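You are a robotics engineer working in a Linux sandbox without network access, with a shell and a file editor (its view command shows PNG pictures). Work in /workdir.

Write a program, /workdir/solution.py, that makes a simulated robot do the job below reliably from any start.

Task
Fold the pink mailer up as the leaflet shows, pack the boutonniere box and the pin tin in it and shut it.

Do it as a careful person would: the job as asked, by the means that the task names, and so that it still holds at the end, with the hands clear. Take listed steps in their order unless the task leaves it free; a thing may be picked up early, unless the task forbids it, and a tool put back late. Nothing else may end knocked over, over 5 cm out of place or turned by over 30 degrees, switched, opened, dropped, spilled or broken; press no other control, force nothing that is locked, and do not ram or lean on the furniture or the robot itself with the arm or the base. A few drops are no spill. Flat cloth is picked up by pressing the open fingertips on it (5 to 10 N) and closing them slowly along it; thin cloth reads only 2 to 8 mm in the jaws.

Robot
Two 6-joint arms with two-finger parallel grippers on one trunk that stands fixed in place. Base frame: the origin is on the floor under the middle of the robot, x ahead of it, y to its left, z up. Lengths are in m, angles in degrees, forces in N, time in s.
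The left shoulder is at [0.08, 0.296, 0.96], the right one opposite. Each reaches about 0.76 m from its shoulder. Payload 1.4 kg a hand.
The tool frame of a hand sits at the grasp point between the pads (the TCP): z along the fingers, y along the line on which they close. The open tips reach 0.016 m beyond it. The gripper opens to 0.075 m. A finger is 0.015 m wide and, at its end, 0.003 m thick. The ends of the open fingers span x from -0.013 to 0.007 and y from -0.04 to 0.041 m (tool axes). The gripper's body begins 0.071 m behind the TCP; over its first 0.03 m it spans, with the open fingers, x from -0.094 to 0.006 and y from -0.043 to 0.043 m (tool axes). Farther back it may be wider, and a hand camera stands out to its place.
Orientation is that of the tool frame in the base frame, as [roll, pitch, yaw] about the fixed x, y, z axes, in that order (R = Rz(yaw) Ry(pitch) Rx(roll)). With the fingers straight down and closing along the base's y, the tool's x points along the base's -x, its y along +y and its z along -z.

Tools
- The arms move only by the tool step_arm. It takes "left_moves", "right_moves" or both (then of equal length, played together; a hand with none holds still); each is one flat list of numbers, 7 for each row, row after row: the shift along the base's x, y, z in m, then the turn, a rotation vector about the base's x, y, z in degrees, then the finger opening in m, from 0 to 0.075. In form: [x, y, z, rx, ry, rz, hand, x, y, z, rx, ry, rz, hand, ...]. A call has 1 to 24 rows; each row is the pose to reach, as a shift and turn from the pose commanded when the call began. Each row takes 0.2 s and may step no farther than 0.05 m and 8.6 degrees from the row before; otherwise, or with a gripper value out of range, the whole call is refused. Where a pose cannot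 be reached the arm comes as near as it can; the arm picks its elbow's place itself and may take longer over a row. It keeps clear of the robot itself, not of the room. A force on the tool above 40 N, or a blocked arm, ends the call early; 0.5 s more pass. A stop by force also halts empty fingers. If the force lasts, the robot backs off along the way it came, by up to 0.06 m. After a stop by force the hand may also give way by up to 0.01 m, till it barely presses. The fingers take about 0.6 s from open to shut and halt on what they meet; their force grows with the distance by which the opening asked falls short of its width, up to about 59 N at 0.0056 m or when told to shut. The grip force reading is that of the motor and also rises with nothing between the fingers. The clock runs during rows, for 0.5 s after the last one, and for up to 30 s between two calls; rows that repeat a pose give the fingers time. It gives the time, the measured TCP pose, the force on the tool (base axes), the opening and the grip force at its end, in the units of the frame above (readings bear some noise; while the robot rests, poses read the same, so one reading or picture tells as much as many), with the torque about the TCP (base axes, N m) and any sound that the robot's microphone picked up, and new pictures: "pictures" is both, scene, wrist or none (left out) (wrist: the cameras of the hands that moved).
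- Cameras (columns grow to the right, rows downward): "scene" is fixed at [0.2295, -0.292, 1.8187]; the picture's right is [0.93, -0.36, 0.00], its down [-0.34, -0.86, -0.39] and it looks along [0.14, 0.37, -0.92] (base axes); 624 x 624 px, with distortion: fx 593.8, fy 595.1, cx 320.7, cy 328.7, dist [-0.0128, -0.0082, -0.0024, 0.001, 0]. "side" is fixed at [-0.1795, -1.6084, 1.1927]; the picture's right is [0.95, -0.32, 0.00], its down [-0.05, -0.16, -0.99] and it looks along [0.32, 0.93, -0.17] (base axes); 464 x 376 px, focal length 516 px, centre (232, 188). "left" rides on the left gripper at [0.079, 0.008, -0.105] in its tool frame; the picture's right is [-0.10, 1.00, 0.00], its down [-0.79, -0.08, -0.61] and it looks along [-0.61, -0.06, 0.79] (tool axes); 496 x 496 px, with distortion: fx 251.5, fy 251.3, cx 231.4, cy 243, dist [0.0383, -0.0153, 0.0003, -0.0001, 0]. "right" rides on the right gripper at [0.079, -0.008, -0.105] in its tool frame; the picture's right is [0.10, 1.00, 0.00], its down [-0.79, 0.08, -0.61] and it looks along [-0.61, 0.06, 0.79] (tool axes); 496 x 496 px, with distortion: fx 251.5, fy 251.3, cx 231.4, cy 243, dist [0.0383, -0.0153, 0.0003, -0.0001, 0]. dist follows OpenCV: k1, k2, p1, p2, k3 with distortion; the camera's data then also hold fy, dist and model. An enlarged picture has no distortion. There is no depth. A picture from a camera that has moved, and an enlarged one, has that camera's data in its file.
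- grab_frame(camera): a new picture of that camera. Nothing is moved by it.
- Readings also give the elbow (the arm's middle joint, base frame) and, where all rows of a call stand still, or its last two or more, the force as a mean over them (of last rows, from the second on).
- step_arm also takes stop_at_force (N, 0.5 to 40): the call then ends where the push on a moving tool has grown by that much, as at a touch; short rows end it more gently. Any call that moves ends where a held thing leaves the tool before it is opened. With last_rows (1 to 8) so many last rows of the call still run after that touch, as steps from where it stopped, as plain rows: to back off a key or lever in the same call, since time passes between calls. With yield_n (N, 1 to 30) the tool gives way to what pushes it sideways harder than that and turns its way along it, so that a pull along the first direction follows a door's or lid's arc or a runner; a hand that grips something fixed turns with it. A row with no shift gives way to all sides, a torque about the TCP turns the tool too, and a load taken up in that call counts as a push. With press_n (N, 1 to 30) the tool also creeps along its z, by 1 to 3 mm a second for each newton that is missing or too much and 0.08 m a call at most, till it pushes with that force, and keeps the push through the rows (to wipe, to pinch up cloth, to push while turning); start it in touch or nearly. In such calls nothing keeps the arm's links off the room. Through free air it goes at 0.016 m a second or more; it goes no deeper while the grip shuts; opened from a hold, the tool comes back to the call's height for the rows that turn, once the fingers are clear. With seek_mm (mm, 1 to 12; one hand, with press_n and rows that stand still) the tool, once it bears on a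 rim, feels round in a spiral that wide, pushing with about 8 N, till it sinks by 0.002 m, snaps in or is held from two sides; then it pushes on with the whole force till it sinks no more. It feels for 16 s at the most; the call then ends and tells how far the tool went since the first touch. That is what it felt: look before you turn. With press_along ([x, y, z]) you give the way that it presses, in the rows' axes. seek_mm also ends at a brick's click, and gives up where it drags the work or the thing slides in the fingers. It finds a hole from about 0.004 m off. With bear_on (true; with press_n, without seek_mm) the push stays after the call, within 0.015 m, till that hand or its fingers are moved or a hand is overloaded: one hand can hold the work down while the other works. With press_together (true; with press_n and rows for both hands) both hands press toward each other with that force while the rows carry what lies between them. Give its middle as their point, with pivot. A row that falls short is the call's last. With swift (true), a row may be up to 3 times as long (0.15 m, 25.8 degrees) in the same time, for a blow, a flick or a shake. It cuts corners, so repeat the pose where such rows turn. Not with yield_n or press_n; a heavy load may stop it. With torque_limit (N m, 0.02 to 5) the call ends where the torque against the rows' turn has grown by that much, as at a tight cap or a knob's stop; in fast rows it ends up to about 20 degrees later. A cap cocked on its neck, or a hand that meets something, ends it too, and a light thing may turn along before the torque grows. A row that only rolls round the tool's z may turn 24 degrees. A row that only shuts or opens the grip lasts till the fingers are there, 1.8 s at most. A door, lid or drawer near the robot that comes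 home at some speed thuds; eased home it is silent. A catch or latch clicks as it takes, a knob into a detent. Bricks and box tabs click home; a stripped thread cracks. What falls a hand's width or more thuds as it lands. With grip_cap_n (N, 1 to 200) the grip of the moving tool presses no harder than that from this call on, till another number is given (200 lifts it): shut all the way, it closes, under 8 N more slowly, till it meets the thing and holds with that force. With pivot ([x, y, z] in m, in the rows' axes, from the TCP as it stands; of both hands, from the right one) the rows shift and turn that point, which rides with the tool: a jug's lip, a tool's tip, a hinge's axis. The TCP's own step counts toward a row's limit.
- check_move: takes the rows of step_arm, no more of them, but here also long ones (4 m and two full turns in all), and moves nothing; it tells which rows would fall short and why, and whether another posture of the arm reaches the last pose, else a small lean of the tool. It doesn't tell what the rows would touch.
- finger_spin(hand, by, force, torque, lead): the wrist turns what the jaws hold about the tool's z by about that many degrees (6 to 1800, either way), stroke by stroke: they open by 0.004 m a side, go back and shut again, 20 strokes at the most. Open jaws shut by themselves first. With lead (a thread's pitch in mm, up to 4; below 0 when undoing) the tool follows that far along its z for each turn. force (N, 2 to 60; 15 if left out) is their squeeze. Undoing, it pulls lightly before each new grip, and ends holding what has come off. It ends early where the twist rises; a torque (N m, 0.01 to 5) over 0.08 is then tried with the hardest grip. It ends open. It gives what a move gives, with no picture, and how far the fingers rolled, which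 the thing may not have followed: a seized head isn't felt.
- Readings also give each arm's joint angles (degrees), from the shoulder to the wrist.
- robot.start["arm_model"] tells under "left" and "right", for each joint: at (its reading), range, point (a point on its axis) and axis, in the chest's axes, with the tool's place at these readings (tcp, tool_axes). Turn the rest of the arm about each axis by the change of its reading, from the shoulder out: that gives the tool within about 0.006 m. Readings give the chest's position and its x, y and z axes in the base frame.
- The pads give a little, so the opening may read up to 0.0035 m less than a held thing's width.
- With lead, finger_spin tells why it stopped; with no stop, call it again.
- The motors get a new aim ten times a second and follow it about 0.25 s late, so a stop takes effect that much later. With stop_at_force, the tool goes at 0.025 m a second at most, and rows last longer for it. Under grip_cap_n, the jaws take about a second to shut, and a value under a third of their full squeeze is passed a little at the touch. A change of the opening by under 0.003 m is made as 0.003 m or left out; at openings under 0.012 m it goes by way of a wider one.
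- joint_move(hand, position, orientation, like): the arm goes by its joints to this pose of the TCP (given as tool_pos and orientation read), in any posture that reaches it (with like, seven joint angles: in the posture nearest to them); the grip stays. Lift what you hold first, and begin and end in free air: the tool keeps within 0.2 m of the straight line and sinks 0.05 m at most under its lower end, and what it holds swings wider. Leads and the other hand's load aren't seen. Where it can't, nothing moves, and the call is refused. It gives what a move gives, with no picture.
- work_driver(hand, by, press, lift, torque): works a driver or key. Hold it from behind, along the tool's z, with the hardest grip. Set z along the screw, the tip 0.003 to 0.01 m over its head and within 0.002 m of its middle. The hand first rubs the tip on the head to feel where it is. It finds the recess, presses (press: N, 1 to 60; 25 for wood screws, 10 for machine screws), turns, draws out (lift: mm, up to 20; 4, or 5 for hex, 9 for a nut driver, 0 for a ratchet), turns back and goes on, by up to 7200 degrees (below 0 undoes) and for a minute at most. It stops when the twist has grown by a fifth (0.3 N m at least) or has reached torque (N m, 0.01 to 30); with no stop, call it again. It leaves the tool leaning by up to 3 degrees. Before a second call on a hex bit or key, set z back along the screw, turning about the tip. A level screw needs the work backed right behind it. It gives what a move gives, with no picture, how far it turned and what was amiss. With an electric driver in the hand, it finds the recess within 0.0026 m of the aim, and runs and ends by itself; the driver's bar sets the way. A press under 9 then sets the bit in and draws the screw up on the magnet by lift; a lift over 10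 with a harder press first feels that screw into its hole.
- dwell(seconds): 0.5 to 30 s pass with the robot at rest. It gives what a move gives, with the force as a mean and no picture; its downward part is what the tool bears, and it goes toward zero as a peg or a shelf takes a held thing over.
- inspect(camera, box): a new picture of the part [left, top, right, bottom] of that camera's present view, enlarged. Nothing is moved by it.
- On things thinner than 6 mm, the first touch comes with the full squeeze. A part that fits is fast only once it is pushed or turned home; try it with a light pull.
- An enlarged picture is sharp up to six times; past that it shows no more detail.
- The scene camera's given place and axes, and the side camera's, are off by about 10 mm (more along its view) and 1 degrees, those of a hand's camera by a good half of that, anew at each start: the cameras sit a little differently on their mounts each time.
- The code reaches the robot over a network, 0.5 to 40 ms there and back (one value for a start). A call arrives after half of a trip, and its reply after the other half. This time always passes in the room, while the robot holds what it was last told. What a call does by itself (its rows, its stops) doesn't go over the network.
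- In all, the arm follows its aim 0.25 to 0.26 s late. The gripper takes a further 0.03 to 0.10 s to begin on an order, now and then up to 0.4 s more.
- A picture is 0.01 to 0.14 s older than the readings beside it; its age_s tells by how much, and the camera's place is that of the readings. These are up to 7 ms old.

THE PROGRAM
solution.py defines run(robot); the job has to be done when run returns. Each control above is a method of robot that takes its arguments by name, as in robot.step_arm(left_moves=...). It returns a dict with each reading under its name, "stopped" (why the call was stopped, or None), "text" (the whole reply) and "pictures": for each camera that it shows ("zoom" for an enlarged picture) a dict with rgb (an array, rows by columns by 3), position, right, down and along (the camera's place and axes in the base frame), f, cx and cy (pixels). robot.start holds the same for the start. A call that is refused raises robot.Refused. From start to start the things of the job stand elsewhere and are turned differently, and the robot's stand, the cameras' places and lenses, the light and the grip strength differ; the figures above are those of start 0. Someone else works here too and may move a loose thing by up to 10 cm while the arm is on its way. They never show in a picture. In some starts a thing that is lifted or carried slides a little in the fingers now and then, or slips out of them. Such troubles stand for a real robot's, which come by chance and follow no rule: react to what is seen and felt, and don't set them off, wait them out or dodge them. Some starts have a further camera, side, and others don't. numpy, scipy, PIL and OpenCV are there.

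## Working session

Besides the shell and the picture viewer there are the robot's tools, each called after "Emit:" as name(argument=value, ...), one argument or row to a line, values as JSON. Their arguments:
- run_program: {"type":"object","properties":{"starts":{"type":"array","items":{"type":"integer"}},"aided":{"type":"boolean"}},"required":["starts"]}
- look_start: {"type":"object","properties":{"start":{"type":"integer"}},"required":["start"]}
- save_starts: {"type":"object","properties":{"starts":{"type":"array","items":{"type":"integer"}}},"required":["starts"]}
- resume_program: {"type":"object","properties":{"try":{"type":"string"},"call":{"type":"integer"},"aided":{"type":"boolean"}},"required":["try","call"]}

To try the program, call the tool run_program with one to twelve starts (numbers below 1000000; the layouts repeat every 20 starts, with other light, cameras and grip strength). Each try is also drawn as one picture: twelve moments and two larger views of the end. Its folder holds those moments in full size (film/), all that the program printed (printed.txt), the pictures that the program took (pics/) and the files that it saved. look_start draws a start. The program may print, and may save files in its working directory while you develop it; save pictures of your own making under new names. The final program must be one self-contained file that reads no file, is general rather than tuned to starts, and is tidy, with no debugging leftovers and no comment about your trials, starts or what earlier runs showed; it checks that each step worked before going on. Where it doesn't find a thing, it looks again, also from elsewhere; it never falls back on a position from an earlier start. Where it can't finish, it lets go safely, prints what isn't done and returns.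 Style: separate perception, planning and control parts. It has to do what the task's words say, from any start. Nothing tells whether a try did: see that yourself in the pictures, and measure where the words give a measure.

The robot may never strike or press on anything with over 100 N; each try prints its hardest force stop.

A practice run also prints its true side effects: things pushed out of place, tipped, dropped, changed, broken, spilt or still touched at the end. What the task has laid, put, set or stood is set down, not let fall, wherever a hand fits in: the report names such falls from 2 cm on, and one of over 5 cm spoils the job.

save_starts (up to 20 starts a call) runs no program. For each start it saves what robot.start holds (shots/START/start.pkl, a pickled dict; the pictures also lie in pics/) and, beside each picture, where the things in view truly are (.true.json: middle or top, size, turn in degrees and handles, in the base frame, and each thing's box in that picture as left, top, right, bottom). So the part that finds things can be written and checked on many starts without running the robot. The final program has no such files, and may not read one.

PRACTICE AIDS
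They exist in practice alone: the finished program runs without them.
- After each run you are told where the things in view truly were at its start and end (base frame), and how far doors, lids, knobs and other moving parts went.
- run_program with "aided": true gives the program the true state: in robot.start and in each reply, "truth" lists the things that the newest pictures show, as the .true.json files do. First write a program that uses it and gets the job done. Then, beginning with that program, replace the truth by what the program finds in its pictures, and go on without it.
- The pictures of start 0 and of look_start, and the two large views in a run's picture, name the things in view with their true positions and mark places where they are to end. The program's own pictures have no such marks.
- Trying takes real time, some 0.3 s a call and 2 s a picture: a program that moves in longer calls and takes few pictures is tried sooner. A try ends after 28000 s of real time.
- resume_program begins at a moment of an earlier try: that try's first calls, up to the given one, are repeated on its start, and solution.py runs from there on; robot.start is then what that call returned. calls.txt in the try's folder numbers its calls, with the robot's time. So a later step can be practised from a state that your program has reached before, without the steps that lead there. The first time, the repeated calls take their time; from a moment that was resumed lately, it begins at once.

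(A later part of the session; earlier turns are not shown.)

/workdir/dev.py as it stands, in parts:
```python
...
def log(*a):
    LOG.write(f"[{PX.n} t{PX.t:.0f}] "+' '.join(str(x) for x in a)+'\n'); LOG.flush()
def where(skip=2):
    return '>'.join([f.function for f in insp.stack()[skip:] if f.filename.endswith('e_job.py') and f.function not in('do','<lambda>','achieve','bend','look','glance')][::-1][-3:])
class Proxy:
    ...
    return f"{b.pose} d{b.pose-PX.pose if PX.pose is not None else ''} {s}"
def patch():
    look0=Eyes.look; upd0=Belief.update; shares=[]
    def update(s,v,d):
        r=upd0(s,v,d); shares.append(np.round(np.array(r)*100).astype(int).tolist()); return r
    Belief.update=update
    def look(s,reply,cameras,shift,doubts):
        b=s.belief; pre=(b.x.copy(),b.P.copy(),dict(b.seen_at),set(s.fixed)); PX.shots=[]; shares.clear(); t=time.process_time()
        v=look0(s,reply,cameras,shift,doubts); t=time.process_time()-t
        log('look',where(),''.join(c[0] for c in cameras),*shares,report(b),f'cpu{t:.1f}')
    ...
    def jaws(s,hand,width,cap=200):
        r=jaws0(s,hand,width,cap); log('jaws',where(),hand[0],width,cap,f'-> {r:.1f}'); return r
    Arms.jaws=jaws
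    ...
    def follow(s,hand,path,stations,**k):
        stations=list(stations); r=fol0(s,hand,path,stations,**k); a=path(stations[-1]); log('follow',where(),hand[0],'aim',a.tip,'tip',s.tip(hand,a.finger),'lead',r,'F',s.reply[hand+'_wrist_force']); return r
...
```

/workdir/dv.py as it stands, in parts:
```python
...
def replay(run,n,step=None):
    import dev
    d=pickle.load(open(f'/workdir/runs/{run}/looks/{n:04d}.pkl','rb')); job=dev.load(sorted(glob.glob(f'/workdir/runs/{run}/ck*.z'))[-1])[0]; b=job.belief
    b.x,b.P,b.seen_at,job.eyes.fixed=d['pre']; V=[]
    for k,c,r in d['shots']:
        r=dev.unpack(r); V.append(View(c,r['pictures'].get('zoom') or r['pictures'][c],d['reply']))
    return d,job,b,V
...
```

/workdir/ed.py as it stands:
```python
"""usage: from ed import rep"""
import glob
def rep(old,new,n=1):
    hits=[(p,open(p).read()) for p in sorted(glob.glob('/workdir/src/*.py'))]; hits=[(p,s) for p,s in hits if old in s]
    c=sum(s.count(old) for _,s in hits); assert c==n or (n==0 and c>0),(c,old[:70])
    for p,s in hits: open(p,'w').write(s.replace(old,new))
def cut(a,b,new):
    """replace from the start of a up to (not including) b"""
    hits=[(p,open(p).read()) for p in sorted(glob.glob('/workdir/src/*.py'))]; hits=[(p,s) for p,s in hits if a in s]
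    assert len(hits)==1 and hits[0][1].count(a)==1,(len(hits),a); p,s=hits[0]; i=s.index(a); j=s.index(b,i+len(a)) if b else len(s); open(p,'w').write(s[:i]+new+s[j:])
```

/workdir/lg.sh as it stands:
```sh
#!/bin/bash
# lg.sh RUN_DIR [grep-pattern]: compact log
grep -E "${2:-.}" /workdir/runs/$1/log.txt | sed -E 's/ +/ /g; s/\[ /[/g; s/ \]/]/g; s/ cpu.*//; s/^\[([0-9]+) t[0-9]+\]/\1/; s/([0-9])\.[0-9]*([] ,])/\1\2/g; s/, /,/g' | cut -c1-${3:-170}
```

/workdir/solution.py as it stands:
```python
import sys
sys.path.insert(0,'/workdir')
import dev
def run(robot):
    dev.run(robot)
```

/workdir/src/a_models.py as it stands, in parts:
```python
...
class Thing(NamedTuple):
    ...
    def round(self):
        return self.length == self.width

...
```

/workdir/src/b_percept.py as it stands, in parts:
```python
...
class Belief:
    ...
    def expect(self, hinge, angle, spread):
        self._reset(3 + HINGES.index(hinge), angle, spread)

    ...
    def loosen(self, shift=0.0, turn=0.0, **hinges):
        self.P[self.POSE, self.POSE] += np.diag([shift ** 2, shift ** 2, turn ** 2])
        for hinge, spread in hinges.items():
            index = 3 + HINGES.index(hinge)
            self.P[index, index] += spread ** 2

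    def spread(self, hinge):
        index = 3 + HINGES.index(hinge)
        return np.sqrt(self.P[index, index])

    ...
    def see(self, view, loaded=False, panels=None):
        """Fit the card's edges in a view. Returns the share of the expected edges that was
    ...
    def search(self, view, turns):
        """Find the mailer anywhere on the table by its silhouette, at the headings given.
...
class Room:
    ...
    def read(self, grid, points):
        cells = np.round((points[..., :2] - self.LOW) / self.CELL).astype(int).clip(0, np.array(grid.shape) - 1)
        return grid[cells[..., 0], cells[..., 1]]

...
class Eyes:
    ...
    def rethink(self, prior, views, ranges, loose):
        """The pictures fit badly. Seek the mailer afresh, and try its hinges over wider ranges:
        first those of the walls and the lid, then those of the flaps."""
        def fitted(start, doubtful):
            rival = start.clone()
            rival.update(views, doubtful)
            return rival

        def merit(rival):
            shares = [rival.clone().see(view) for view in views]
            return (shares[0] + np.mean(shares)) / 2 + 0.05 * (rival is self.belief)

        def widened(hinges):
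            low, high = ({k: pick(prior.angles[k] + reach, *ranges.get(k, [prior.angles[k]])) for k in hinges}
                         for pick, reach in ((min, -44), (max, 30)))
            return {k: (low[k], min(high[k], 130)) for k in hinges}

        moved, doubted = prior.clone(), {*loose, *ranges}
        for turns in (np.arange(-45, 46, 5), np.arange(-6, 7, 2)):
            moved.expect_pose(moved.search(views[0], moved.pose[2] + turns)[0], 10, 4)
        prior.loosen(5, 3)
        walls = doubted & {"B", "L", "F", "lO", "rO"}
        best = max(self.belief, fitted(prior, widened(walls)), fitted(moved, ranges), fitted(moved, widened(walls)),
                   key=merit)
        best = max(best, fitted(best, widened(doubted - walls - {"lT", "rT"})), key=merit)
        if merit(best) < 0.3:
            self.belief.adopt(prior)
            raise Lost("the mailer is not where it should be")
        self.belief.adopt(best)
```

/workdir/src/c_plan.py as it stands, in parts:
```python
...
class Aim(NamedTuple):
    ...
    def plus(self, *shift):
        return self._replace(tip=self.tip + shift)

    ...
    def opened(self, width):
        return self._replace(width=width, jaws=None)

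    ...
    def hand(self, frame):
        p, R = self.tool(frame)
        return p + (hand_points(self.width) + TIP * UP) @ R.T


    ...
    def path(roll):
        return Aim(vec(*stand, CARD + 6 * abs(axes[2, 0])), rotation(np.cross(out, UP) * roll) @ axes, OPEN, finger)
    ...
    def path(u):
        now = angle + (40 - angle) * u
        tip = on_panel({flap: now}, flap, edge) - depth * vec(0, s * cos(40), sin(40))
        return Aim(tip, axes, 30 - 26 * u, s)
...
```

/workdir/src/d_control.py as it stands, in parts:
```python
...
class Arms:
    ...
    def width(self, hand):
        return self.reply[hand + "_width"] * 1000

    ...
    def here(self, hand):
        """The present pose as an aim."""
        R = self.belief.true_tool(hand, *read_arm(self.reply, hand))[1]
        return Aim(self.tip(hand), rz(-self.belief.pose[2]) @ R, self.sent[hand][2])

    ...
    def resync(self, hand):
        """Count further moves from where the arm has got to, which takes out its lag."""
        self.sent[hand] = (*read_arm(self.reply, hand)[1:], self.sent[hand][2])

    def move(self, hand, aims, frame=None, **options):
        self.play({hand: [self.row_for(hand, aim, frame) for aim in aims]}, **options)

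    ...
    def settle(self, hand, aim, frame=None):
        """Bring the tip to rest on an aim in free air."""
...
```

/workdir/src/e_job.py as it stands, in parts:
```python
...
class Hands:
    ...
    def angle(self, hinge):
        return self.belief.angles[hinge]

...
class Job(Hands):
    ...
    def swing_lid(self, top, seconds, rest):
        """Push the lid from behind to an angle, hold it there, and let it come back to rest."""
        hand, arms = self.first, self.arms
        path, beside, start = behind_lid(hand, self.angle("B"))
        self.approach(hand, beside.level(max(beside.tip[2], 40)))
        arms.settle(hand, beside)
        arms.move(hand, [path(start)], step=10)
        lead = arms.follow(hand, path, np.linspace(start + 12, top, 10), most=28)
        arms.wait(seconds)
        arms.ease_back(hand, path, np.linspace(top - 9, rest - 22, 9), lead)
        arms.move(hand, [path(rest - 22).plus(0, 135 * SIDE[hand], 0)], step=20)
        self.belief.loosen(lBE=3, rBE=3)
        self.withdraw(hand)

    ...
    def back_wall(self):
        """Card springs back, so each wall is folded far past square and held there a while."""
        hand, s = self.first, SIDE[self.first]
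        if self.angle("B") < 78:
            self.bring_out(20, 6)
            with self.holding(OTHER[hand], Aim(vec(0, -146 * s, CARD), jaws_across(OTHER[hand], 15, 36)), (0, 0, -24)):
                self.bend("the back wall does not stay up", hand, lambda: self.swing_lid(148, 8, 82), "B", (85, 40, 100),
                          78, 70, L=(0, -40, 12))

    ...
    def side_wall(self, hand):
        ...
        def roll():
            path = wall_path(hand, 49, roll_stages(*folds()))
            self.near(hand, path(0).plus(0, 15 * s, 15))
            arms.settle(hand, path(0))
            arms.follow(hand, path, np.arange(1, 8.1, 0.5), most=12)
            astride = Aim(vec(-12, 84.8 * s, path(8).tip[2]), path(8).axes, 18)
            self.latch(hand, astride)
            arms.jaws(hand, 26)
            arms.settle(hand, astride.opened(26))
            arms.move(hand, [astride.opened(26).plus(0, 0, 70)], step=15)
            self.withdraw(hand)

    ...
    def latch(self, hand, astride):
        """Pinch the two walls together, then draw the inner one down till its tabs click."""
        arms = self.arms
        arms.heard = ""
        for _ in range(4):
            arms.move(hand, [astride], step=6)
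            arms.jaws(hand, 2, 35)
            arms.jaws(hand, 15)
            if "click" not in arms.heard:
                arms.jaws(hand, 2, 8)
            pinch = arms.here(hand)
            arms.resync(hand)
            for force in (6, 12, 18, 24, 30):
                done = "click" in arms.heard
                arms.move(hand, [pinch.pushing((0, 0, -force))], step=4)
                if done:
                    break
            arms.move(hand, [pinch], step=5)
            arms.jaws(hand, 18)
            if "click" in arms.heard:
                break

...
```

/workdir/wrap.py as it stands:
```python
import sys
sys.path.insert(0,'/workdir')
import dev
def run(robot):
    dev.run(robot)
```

```bash
cd /workdir
python3 - <<'E'
from ed import *
rep('''        lead = arms.follow(hand, path, np.linspace(start + 12, top, 10), most=28)
''','''        lead = arms.follow(hand, path, [*np.linspace(start + 12, top, 10), top, top], most=32)
''')
rep('''lambda: self.swing_lid(148, 8, 82), "B", (85, 40, 100),
                          78, 70, L=(0, -40, 12))''','''lambda: self.swing_lid(151, 25, 86), "B", (88, 40, 104),
                          85, 78, L=(0, -40, 12))''')
rep('''        if self.angle("B") < 78:
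''','''        if self.angle("B") < 85:
''')
rep('''        if merit(best) < 0.3:''','''        if merit(best) < 0.45:''')
s=open('dev.py').read()
s=s.replace('''log('jaws',where(),hand[0],width,cap,f'-> {r:.1f}'); return r''','''log('jaws',where(),hand[0],width,cap,f'-> {r:.1f}',peek(hand) if PEEK and re.search(PEEK,where()) and width<10 else ''); return r''')
s=s.replace('''def patch():''','''PEEK=''
def peek(hand):
    seen=set()
    for c in ('scene',hand): PX.r.Refused; PX.grab_frame(camera=c); seen|=set(PX.T)
    return ' '.join(f"{k}={PX.A[k]:.0f}" for k in HINGES if k in seen and abs(PX.A.get(k,0))>3)
def patch():''')
open('dev.py','w').write(s)
E
sed -i 's/^def run/dev.PEEK="latch"\ndef run/' wrap.py; cp wrap.py solution.py; grep -n "def roll" -A28 ops.py | head -70; grep -n "def pinch\|def latch" -A16 ops.py | head -40
```

```text
144:def roll(s,h,x=-12,r=49):
145-    n=h[0]; O,T,I=[s.A[n+k] for k in 'OTI']
146-    fn=wallfn(h,rolltab(O,T,I),x,r)
147-    p,RR=fn(0)[:2]; s.mv(h,[s.P(h,p+[0,SG[h]*15,15],RR,0)],step=.015); s.sync(h); o=settle(s,h,p,RR)
148-    K=[n+'O',n+'T',n+'I']
149-    off=follow(s,h,fn,np.arange(1,8.1,.5),K,off=o,every=3,lim=12)
150-    p,RR,w,f=fn(8); c=np.array([x,SG[h]*84.8,p[2]])
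151-    def pinch(cap):
152-        s.mv(h,[s.P(h,c,RR,0.002)]+HOLD*6,grip_cap_n=cap,pictures='wrist'); s.st('pinch',h)
153-    for i in range(3):
154-        pinch(9)
155-        if s.last[h+'_width']>.0108: pinch(35); s.mv(h,[s.P(h,c,RR,0.014)]+HOLD*2); pinch(9)
156-        t=s.tip(h); s.sync(h); ok=False
157-        for F in (6,12,18,24,30):
158-            s.mv(h,[s.P(h,t,RR,.002,0,(0,0,-F))],step=.004,pictures='wrist'); s.track(); print(F,s.tip(h).round(),s.F(h).round(),s.last[h+'_grip_force'],s.A[n+'T'],s.A[n+'I'],s.last.get('heard'))
159-            if ok: break
160-            ok='click' in s.last['text']
161-        s.mv(h,[s.P(h,t,RR,.002)],step=.005); s.mv(h,[s.P(h,c,RR,.016)]+HOLD*2)
162-        if ok: break
163-    s.mv(h,[s.P(h,c,RR,.026)]+HOLD,grip_cap_n=200); s.sync(h); settle(s,h,c,RR,.026); s.mv(h,[s.P(h,c+[0,0,70],RR,.026)],step=.015); s.sync(h); s.look(); s.st('rolled')
164-def holdin(s,h):
165-    RR=OB(h,29,10); xy=(-7,42*SG[h]); s.hover(h,np.array([*xy,3])-RR[:,2]*100,RR,0,zs=130); s.mv(h,[s.P(h,np.array([*xy,3])-RR[:,2]*15,RR,0)],step=.012)
166-    z=s.touch(h,(*xy,6),RR,0); s.mv(h,[s.P(h,(*xy,z-.5),RR,0,0,(0,0,-22*k)) for k in (.4,.7,1)],pictures='wrist'); s.st('hold',h); s.track(); s.held=(h,xy,RR,0)
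167-def letgo(s,h,RR,d=100):
168-    t=s.tip(h); s.mv(h,[s.P(h,t+[0,0,1],RR,0)],step=0.004); s.mv(h,[s.P(h,t+[0,0,8],RR,0),s.P(h,t+[0,0,8]-RR[:,2]*d,RR,0)],step=.02); s.sync(h)
169-def unwing(s,h):
170-    k=h[0]+'W'; RR=OS(h,55,20); A=dict(s.A); w0=A[k]
171-    def fn(u):
172-        A[k]=w0+(-25-w0)*u; A['L']=-25*u; n=frames(A)[k][0][:,2]; return place(A,k,[187,SG[h]*122,3])+n*3,RR,0,0
--
194:def rolltab(O,T,I): return [(O-8,T,I,42,20,75),(O,T,I,42,20,75),((O+90)/2,T+5,I+4,38,22,75),(88,T+10,I+8,32,25,75),(90,78,I+16,26,28,75),(90,84,54,20,30,64),(90,84,72,12,30,44),(90,80,86,7,30,28),(90,76,96,4,30,18)]
195-def grabF(s,h,F=0,out=35):
196-    RR=OS(h,out,0); p=np.array([-56.4,SG[h]*30,42]); s.hover(h,p+[0,0,45],RR,.03,zs=150); o=settle(s,h,p,RR,.03)
197-    s.mv(h,[s.P(h,p+o,RR,0)]+HOLD*4,grip_cap_n=45); s.sync(h); s.G=lambda dz=0,k=0,w=0: s.P(h,p+[0,0,dz],RR,w,0,np.array([0,-.3*SG[h],-.95])*k)
198-    if F: s.mv(h,[s.G(0,F*k) for k in (.4,.7,1)],step=.006,pictures='wrist'); s.st('grabF',h)
199-def dropF(s,h):
200-    s.mv(h,[s.G()],step=.005); s.mv(h,[s.G(0,0,.03)]+HOLD,grip_cap_n=200); s.mv(h,[s.G(60,0,.03)],step=.015); s.sync(h); park(s,h); s.look()
201-def carryF(s,h,goal,head):
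202-    grabF(s,h); s.mv(h,[s.G(6)],step=.004); s.c=np.r_[goal,.73]; s.RM=Rz(head); s.mv(h,[s.G(6)],step=.01,ang=3); dropF(s,h); s.st('carried')
203-def pack(s,h,name,to,RR,depth,w0,ht):
204-    s.look(); things(s); B=s.T.get(name,{'centre':[.489,.353],'yaw':0}); p=s.RM.T@(np.r_[B['centre'][:2],.73]-s.c)*1000; hd=np.degrees(np.arctan2(s.RM[1,0],s.RM[0,0]))
205-    y=(B['yaw']-hd+80)%180-80 if h==R else -10; R1=Rz(y)@RR; z=np.array([0,0,ht-depth])
206-    s.hover(h,p+z+[0,0,40],R1,.075); o=settle(s,h,p+z,R1,.075); s.mv(h,[s.P(h,p+z+o,R1,.03)]+HOLD*4,grip_cap_n=15); s.st('got',h)
207-    q=np.array([*to,3.5])+z; s.mv(h,[s.P(h,p+z+[0,0,95],R1,.03),s.P(h,[-8,SG[h]*235,q[2]+85],RR,.03),s.P(h,q+[-6,0,85],RR,.03)],step=.02); s.sync(h); s.mv(h,[s.P(h,q+[0,0,15],RR,.03)],step=.012); o=settle(s,h,q+[0,0,1],RR,.03); s.st('at',h)
208-    s.mv(h,[s.P(h,q+o,RR,w0)]+HOLD*2,grip_cap_n=200); s.mv(h,[s.P(h,q+o+[0,0,80],RR,w0)],step=.012); s.sync(h); park(s,h); s.look(); things(s); print(name,s.RM.T@(np.array(s.T[name]['centre'])-s.c)*1000); s.st('packed')
209-def wingfn(s,h,r=40,z=186):
210-    k=h[0]+'W'; RR=OS(h,58,-2); f=int(-np.sign(RR[0,1])); A=dict(s.A)
211-    def fn(a):
212-        A[k]=a; A['L']=s.A.get('L',0)+np.interp(a,[0,20,60,100,130,160],[0,10,7,0,-2,0]); n=-frames(A)[k][0][:,2]; p=place(A,k,[z,SG[h]*(77.3+r),0])+n*(6*abs(RR[:,0]@n)+2*abs(RR[:,1]@n))
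213-        rear=place(A,'L',[z,0,0])[0]+np.interp(a,[90,125,145],[25,10,0])
214-        return p,RR,np.clip(rear-p[0],10,75)/1000,f
215-    return fn
216-def foldW(s,h,top=157,t=10):
217-    k=h[0]+'W'; fn=wingfn(s,h); a0=s.A.get(k,0); p,RR,w,f=fn(a0); q=p+[16,0,0]
218-    s.hover(h,q+[0,SG[h]*45,20],RR,w,f,zs=170); s.mv(h,[s.P(h,q,RR,w,f)],step=.012); o=settle(s,h,p+[4,0,0],RR,w,f)
219-    off=follow(s,h,fn,np.linspace(a0+8,top,15),[k,'L'],every=3,off=o,lim=16); s.last=s.r.dwell(seconds=t); s.mv(h,HOLD,pictures='wrist'); s.st('heldW',h,f)
220-    back(s,h,fn,np.arange(top-10,70,-10),off); p,RR,w,f=fn(72); s.mv(h,[s.P(h,p+[0,SG[h]*50,20],RR,w,f)],step=.012); s.sync(h); park(s,h); s.look(); s.st('restW')
221-def pressT(s,h,F=30):
222-    RR=OB(h,5,28); xy=(-5,86*SG[h]); s.hover(h,np.array([*xy,69])-RR[:,2]*30,RR,0,zs=150); settle(s,h,(*xy,76),RR)
151:    def pinch(cap):
152-        s.mv(h,[s.P(h,c,RR,0.002)]+HOLD*6,grip_cap_n=cap,pictures='wrist'); s.st('pinch',h)
153-    for i in range(3):
154-        pinch(9)
155-        if s.last[h+'_width']>.0108: pinch(35); s.mv(h,[s.P(h,c,RR,0.014)]+HOLD*2); pinch(9)
156-        t=s.tip(h); s.sync(h); ok=False
157-        for F in (6,12,18,24,30):
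158-            s.mv(h,[s.P(h,t,RR,.002,0,(0,0,-F))],step=.004,pictures='wrist'); s.track(); print(F,s.tip(h).round(),s.F(h).round(),s.last[h+'_grip_force'],s.A[n+'T'],s.A[n+'I'],s.last.get('heard'))
159-            if ok: break
160-            ok='click' in s.last['text']
161-        s.mv(h,[s.P(h,t,RR,.002)],step=.005); s.mv(h,[s.P(h,c,RR,.016)]+HOLD*2)
162-        if ok: break
163-    s.mv(h,[s.P(h,c,RR,.026)]+HOLD,grip_cap_n=200); s.sync(h); settle(s,h,c,RR,.026); s.mv(h,[s.P(h,c+[0,0,70],RR,.026)],step=.015); s.sync(h); s.look(); s.st('rolled')
164-def holdin(s,h):
165-    RR=OB(h,29,10); xy=(-7,42*SG[h]); s.hover(h,np.array([*xy,3])-RR[:,2]*100,RR,0,zs=130); s.mv(h,[s.P(h,np.array([*xy,3])-RR[:,2]*15,RR,0)],step=.012)
166-    z=s.touch(h,(*xy,6),RR,0); s.mv(h,[s.P(h,(*xy,z-.5),RR,0,0,(0,0,-22*k)) for k in (.4,.7,1)],pictures='wrist'); s.st('hold',h); s.track(); s.held=(h,xy,RR,0)
167-def letgo(s,h,RR,d=100):
```

```bash
cd /workdir && python3 - <<'E'
from ed import *
rep('''            arms.jaws(hand, 2, 35)
            arms.jaws(hand, 15)
            if "click" not in arms.heard:
                arms.jaws(hand, 2, 8)
''','''            if arms.jaws(hand, 2, 9) > 24:
                break
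            if arms.width(hand) > 10.8:
                arms.jaws(hand, 2, 35)
                arms.jaws(hand, 15)
                arms.jaws(hand, 2, 9)
''')
rep('''            arms.jaws(hand, 26)
            arms.settle(hand, astride.opened(26))
            arms.move(hand, [astride.opened(26).plus(0, 0, 70)], step=15)
''','''            astride = arms.here(hand).opened(min(OPEN, max(26, arms.width(hand) + 8)))
            arms.jaws(hand, astride.width)
            arms.resync(hand)
            arms.move(hand, [astride, astride.plus(0, 0, 70)], step=15)
''')
E
```

```text
(no output)
```

Emit:
resume_program(
  try="064_start3",
  call=278,
  aided=true,
)

```text
start 3: the program ran to its end; ended at 1015 s after 443 calls; force stops 2, the hardest at 48 N; side effects: none; picture: runs/067_start3/film.png
truly, at the start (base frame, m): pink mailer middle [0.357, -0.023, 0.731], turned -95.0 degrees; boutonniere box middle [0.467, -0.245, 0.742], turned 132.0 degrees; pink mailer inside top [0.361, -0.023, 0.733], turned -95.0 degrees; pin tin middle [0.489, 0.353, 0.739], turned 49.0 degrees; pink mailer left wall top middle [0.371, 0.134, 0.731], turned to 0.0 degrees (shut 90.0, open 0.0); pink mailer left inner wall middle [0.374, 0.169, 0.731], turned to 0.0 degrees (shut 90.0, open 0.0); pink mailer left outer wall middle [0.368, 0.098, 0.731], turned to -0.0 degrees (shut 90.0, open 0.0); pink mailer left front ear middle [0.279, 0.095, 0.731], turned to -0.0 degrees (shut 90.0, open 0.0); pink mailer left back ear middle [0.454, 0.079, 0.731], turned to 0.0 degrees (shut 90.0, open 0.0); short cream rose middle [0.336, 0.383, 0.808], turned -90.0 degrees; short cream rose middle [0.246, 0.383, 0.808], turned -90.0 degrees; pink mailer front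 wall middle [0.269, -0.015, 0.731], turned to 0.0 degrees (shut 90.0, open 0.0); pink mailer left lid wing middle [0.542, 0.062, 0.731], turned to 0.0 degrees (shut 90.0, open 0.0); pink mailer back wall middle [0.446, -0.031, 0.731], turned to -0.0 degrees (shut 90.0, open 0.0); short red rose middle [0.336, 0.459, 0.808], turned -90.0 degrees; pink mailer lid middle [0.533, -0.038, 0.731], turned to -0.0 degrees (shut 90.0, open 0.0)
truly, at the end (base frame, m): pink mailer middle [0.423, -0.002, 0.731], turned -89.0 degrees; boutonniere box middle [0.551, -0.253, 0.742], turned 179.0 degrees; pink mailer inside top [0.427, -0.002, 0.733], turned -89.0 degrees; pin tin middle [0.489, 0.353, 0.739], turned 49.0 degrees; pink mailer left front ear middle [0.387, 0.083, 0.765], turned to 88.3 degrees (shut 90.0, open 0.0); pink mailer front wall middle [0.364, -0.004, 0.764], turned to 85.0 degrees (shut 90.0, open 0.0); pink mailer left back ear middle [0.455, 0.083, 0.764], turned to 90.7 degrees (shut 90.0, open 0.0); pink mailer back wall middle [0.482, -0.001, 0.764], turned to 85.6 degrees (shut 90.0, open 0.0); pink mailer left outer wall middle [0.42, 0.119, 0.732], turned to 0.6 degrees (shut 90.0, open 0.0); pink mailer right front ear middle [0.391, -0.091, 0.765], turned to 81.8 degrees (shut 90.0, open 0.0); pink mailer left wall top middle [0.42, 0.155, 0.732], turned to -0.2 degrees (shut 90.0, open 0.0); pink mailer right back ear middle [0.459, -0.086, 0.764], turned to 91.4 degrees (shut 90.0, open 0.0); pink mailer lid middle [0.489, -0.001, 0.851], turned to 0.2 degrees (shut 90.0, open 0.0); pink mailer left lid wing middle [0.477, 0.098, 0.852], turned to 23.7 degrees (shut 90.0, open 0.0); pink mailer right outer wall middle [0.426, -0.112, 0.756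], turned to 47.8 degrees (shut 90.0, open 0.0); pink mailer right inner wall middle [0.426, -0.107, 0.801], turned to 75.1 degrees (shut 90.0, open 0.0)
truly, parts that move: pink mailer left wall top turns from 90 (shut) to 0 (open) degrees: 0 at the start, -0.2 to 0.9 on the way, -0.2 at the end; pink mailer left inner wall turns from 90 (shut) to 0 (open) degrees: 0 at the start, 0 to 22.2 on the way, 20 at the end; pink mailer left outer wall turns from 90 (shut) to 0 (open) degrees: -0 at the start, -0.7 to 1 on the way, 0.6 at the end; pink mailer left front ear turns from 90 (shut) to 0 (open) degrees: -0 at the start, -27.9 to 153.3 on the way, 88.3 at the end; pink mailer left back ear turns from 90 (shut) to 0 (open) degrees: 0 at the start, -34 to 153 on the way, 90.7 at the end; pink mailer front wall turns from 90 (shut) to 0 (open) degrees: 0 at the start, 0 to 147 on the way, 85 at the end; pink mailer left lid wing turns from 90 (shut) to 0 (open) degrees: 0 at the start, 0 to 53.5 on the way, 23.7 at the end; pink mailer back wall turns from 90 (shut) to 0 (open) degrees: -0 at the start, -0 to 149.6 on the way, 85.6 at the end
resumed ('064_start3', 4)
UNFINISHED fold in the other ears and roll the first side wall a side wall's tabs do not hold
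```

```bash
cd /workdir && ./lg.sh 067_start3 . 200 | grep -v "touch \|approach\|200 ->" | sed -E 's/ (lI|lW|rI)=[0-9]+( |$)/ /g' | head -70
```

```text
278 ===== 4 fold up the back wall
309 follow back_wall>swing_lid l aim [-14 55 43] tip [-11 51 47] lead [-19 8 -17] F [5,-2,9]
315 look back_wall sl [85,64] [420 -14 0] d[-2 4 0] F=19 B=86(90) L=8(2!) K=-3(0?) lW=28 rBE=-0(-17!) 
319 ===== 5 fold up the front wall
359 follow front_wall>act l aim [-12 53 28] tip [-12 51 32] lead [10 0 0] F [-9,3,15]
365 look front_wall sl [89,56] [423 3 1] d[-3 4 0] F=83 B=74(82!) L=13(0!) K=-4(-1?) lFE=-13(0?!) lBE=-6(-17!) lW=29 rFE=-13 rBE=-0(-17!) 
369 ===== 6 fold in the first two ears
403 follow first_ears>ear>act l aim [-36 47 25] tip [-35 45 25] lead [-5 -0 -0] F [-1,1,0]
409 look first_ears>ear sl [84,59] [428 13 2] d[-2 4 0] F=79 B=75(81!) L=10(0!) K=-3(-1?) lFE=91 lBE=-13(-17?) lW=28 rFE=-13 rBE=-12(-17) 
427 follow first_ears>ear>act l aim [38 46 25] tip [36 46 25] lead [3 1 0] F [-0,1,1]
433 look first_ears>ear sl [81,72] [428 13 2] d[-2 4 0] F=78 B=69(74) L=8(0!) lFE=92 lBE=92 lW=28 rFE=-12 rBE=-13(-17) 
437 ===== 7 fold in the other ears and roll the first side wall
446 jaws first_side>recentre>front_gripped r 0 45 -> 2 
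453 look first_side>recentre slr [90,77,78] [417 -7 -0] d[-2 4 0] F=88(79?!) B=72(74?) L=6(0?) lFE=92 lBE=92 lW=28 rFE=-13 rBE=-15 
486 follow first_side>ear>act r aim [-36 -47 25] tip [-36 -47 25] lead [-3 1 0] F [1,-0,-0]
492 look first_side>ear sr [89,86] [417 -7 -0] d[-2 4 0] F=78 B=74 lFE=92 lBE=92 lW=28 rFE=93 rBE=-16 
510 follow first_side>ear>act r aim [38 -46 25] tip [37 -46 24] lead [1 -0 2] F [-2,0,1]
516 look first_side>ear sr [95,84] [418 -7 -0] d[-2 4 0] F=78 B=75 lFE=92 lBE=93(91) lW=28 rFE=93 rBE=93 
526 look first_side>square_walls sr [95,78] [418 -7 -0] d[-2 4 0] F=78 B=90 lFE=92 lBE=93(91) lW=25 rFE=93 rBE=93 
535 look first_side>square_walls sr [94,74] [418 -7 -0] d[-2 4 0] F=88 B=91 lFE=92 lBE=93(91) lW=25 rFE=93 rBE=93 
551 follow first_side>side_wall>stand_up r aim [-12 -62 114] tip [-12 -63 115] lead [-2 0 -2] F [1,-0,-0]
556 look first_side>side_wall sr [95,91] [418 -7 -0] d[-2 4 0] F=88 B=91 lFE=92 lBE=93(91) lW=24 rFE=93 rBE=93 rO=45 rI=27(26)
572 follow first_side>side_wall>crease r aim [-12 -64 54] tip [-11 -61 55] lead [-6 -8 -8] F [-0,0,4]
578 look first_side>side_wall>check_crease sr [90,80] [419 -8 0] d[-2 4 0] F=88 B=90 lFE=92 lBE=93(91) lW=24 rFE=93(88) rBE=90(89) rO=39 rT=43(16!) rI=28(55!)
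596 NOTE stopped in row 1 (right hand): the held thing left the tool; the commanded pose is now the measured stopped in row 1 (right hand): the held thing left the tool; the commanded pose is now the 
597 follow first_side>side_wall>roll r aim [-12 -71 20] tip [-13 -74 19] lead [-2 -3 -0] F [-0,0,-1]
603 jaws side_wall>roll>latch r 2 9 -> 11 F=88 B=90 lFE=91 lBE=91 rFE=90 rBE=90 rO=90 rT=54 
607 jaws side_wall>roll>latch r 2 35 -> 9 F=88 B=90 lFE=91 lBE=91 rFE=90 rBE=90 rO=90 rT=58 
613 jaws side_wall>roll>latch r 2 9 -> 10 F=88 B=90 lFE=91 lBE=91 rFE=90 rBE=90 rO=90 rT=57 
625 jaws side_wall>roll>latch r 2 9 -> 9 F=88 B=90 lFE=91 lBE=91 rFE=90 rBE=90 rO=90 rT=59 
638 jaws side_wall>roll>latch r 2 9 -> 9 F=88 B=90 lFE=91 lBE=91 rFE=90 rBE=90 rO=90 rT=59 
651 jaws side_wall>roll>latch r 2 9 -> 10 F=88 B=90 lFE=91 lBE=91 rFE=90 rBE=90 rO=90 rT=58 
665 look first_side>side_wall>check_roll sr [93,62] [421 -11 0] d[-1 4 0] F=88 B=90 lFE=92 lBE=93(91) lW=24 rFE=93(89) rBE=90 rO=50(90?!) rT=82(58?!) rI=25(75!)
667 look first_side>side_wall>check_roll sr [94,65] [421 -11 0] d[-1 4 0] F=88 B=89 lFE=92 lBE=93(91) lW=24 rFE=93(89) rBE=90 rO=51(90?!) rT=51(58?!) rI=61(75!)
681 NOTE stopped in row 2 (right hand): the force on the tool passed its limit at 41 N (the readings are from ol passed its limit at 41 N (the readings are from after the stop); the commanded pose is 
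681 BACK OFF ('right',) first_side>side_wall stopped in row 2 (right hand): the force on the tool passed its limit at 41 N (the readings are from
682 NOTE stopped in row 3 (right hand): the force on the tool passed its limit at 48 N (the readings are from ol passed its limit at 48 N (the readings are from after the stop); the commanded pose is 
687 look first_side>side_wall>check_roll sr [84,56] [422 -13 0] d[-1 4 0] F=88 B=89 lFE=92(88) lBE=93(91) lW=24 rFE=94 rBE=91 rO=37(52?!) rT=83(35?!) rI=5(59!)
689 look first_side>side_wall>check_roll sr [95,67] [422 -13 0] d[-2 4 0] F=88 B=89 lFE=92(88) lBE=93(91) lW=24 rFE=93 rBE=91 rO=40(52?!) rT=41(35?!) rI=46(59!)
708 follow first_side>side_wall>roll r aim [-12 -71 20] tip [-10 -58 21] lead [-1 -11 -1] F [-2,-0,1]
713 jaws side_wall>roll>latch r 2 9 -> 60 F=85 B=86 lFE=88 lBE=91 rFE=82 rBE=91 rO=47 rT=30 
719 look first_side>side_wall>check_roll sr [57,19] [47,17] [76,55] [77,50] [76,53] [422 2 1] d[-0 4 0] F=88(85) B=87 lFE=92(88) lBE=93(91) lW=24 rFE=93(82!) rBE=91 rO=44(48) rT=80(30?!) rI=24(7
721 look first_side>side_wall>check_roll sr [90,64] [421 2 1] d[-1 4 0] F=85 B=86 lFE=92(88) lBE=94(91) lW=24 rFE=93(82!) rBE=91 rO=46(48) rT=52(30?!) rI=56(75!)
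721 UNFINISHED a side wall's tabs do not hold
```

```bash
cd /workdir && ./lg.sh 067_start3 "touch|look" 100 | sed -n 1,22p; cat > t.py <<'E'
import sys; sys.path.insert(0,'/workdir')
from dv import *
import dev
for run,n in (('066_start3',583),('067_start3',578),('067_start3',667),('067_start3',689),('067_start3',721),('067_start3',556)):
  for t0 in (15,50):
    d,job,b,V=replay(run,n); S=sum(d['post'][0][3+HINGES.index(k)] for k in ('rT','rI')); b.x,b.P=d['post']; b.x=b.x.copy(); b.P=b.P.copy(); b.loosen(1,.5,rO=3)
    b.expect('rT',t0,25); b.expect('rI',S-t0,25)
    sh=[b.see(v) for v in V[:2]]; A=b.angles
    print(n,t0,np.round(sh,2),*(f"{k}={A[k]:.0f}±{b.spread(k):.1f}({d['A'][k]:.0f}{'' if k in d['seen'] else '?'})" for k in ('rO','rT','rI')))
E
python3 t.py
```

```text
281 look back_wall>holding>approach r [96] [423 -15 -0] d[-3 4 0] F=19 B=51 lI=24(22) lW=27 rI=22
290 touch back_wall>holding r [0 -146 5] tip [-0 -145 5] F [-1,-1,6]
294 look back_wall>swing_lid>approach l [96] [424 -15 -0] d[-2 4 0] F=19 B=51 lI=24 lW=26 rI=22
315 look back_wall sl [85,64] [420 -14 0] d[-2 4 0] F=19 B=86(90) L=8(2!) K=-3(0?) lI=23 lW=28 rBE=-
322 look front_wall>holding>approach r [67] [420 -14 0] d[-2 4 0] F=19 B=86(90) L=7(2) K=-3(-1) lBE=
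332 touch front_wall>holding r [23 -38 6] tip [21 -38 5] F [-4,-3,9]
337 look front_wall>act>approach l [27] [52,54] [59,84] [85,86] [85,86] [420 2 3] d[-2 4 0] F=19 B=7
365 look front_wall sl [89,56] [423 3 1] d[-3 4 0] F=83 B=74(82!) L=13(0!) K=-4(-1?) lFE=-13(0?!) lB
372 look first_ears>holding>approach r [44] [424 3 2] d[-6 -4 0] F=84 B=75(81!) L=13(0!) K=-4(-1?) l
382 touch first_ears>holding r [-7 -42 6] tip [-8 -41 5] F [-2,-2,6]
388 look ear>act>approach l [29] [83,88] [82,84] [83,87] [87,89] [429 12 2] d[-1 4 0] F=83 B=75(81!)
409 look first_ears>ear sl [84,59] [428 13 2] d[-2 4 0] F=79 B=75(81!) L=10(0!) K=-3(-1?) lFE=91 lBE
412 look ear>act>approach l [64] [428 13 2] d[-3 4 0] F=78 B=76(81) L=9(0?!) lFE=92 lBE=-14(-17) lI=
433 look first_ears>ear sl [81,72] [428 13 2] d[-2 4 0] F=78 B=69(74) L=8(0!) lFE=92 lBE=92 lI=20 lW
440 look recentre>front_gripped>approach r [82] [429 13 2] d[-6 1 0] F=80 B=69(74) L=8(0!) lFE=92 lB
453 look first_side>recentre slr [90,77,78] [417 -7 -0] d[-2 4 0] F=88(79?!) B=72(74?) L=6(0?) lFE=9
456 look first_side>holding>approach l [91] [417 -7 0] d[-2 4 0] F=88 B=72(75) L=6(0) lFE=92 lBE=92 
467 touch first_side>holding l [-7 42 6] tip [-8 43 5] F [-1,1,10]
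471 look ear>act>approach r [86] [418 -7 0] d[-1 4 0] F=88 B=72(75) L=6(0?) lFE=92 lBE=92 lI=20 lW=2
492 look first_side>ear sr [89,86] [417 -7 -0] d[-2 4 0] F=78 B=74 lFE=92 lBE=92 lI=20 lW=28 rFE=93 
495 look ear>act>approach r [89] [418 -7 -0] d[-2 5 0] F=78 B=74 lFE=92 lBE=92 lI=20 lW=28 rFE=93 rB
516 look first_side>ear sr [95,84] [418 -7 -0] d[-2 4 0] F=78 B=75 lFE=92 lBE=93(91) lI=20 lW=28 rFE
583 15 [0.9 0.8] rO=40±0.3(39) rT=48±3.0(40) rI=23±3.1(32)
583 50 [0.9 0.8] rO=40±0.3(39) rT=49±2.8(40) rI=23±2.9(32)
578 15 [0.9 0.9] rO=40±0.3(39) rT=31±3.3(16) rI=40±3.4(55)
578 50 [0.9 0.8] rO=40±0.3(39) rT=33±3.0(16) rI=38±3.2(55)
667 15 [0.9 0.7] rO=52±0.5(90?) rT=39±4.6(58?) rI=71±4.5(75)
667 50 [0.9 0.7] rO=52±0.6(90?) rT=44±4.4(58?) rI=67±4.3(75)
689 15 [0.9 0.7] rO=40±0.3(52?) rT=38±3.3(35?) rI=49±3.4(59)
689 50 [1.  0.7] rO=40±0.3(52?) rT=39±3.1(35?) rI=47±3.2(59)
721 15 [0.9 0.7] rO=48±0.5(48) rT=36±4.2(30?) rI=69±4.1(75)
721 50 [0.9 0.7] rO=48±0.6(48) rT=40±4.2(30?) rI=66±4.0(75)
556 15 [0.9 0.9] rO=44±0.5(44) rT=7±5.5(1) rI=19±5.7(26)
556 50 [0.9 0.9] rO=43±0.5(44) rT=15±6.2(1) rI=12±6.6(26)
```

```bash
cd /workdir && ls && wc -l src/* && cat wrap.py && cat dev.py && cat lg.sh
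```

```text
__pycache__
a1.txt
a2.txt
a3.txt
a4.txt
angles.pkl
build.py
cal14.pkl
cal3.pkl
calfit.py
calfit2.py
clear.py
dev.py
dv.py
ed.py
exp.py
fit14.pkl
fit3.pkl
geo.py
gr.py
h2.py
last.sh
lay.py
lg.sh
lib.py
mock.py
model.py
mont.py
ops.py
pics
rect.py
runs
search.py
shots
snap.py
solution.py
src
start0
t.py
t2.py
t3.py
tips.py
top.py
v
vis0.py
wrap.py
      0 src/__pycache__
    278 src/a_models.py
    647 src/b_percept.py
    443 src/c_plan.py
    218 src/d_control.py
    830 src/e_job.py
   2416 totalwc: src/__pycache__: Is a directory
```

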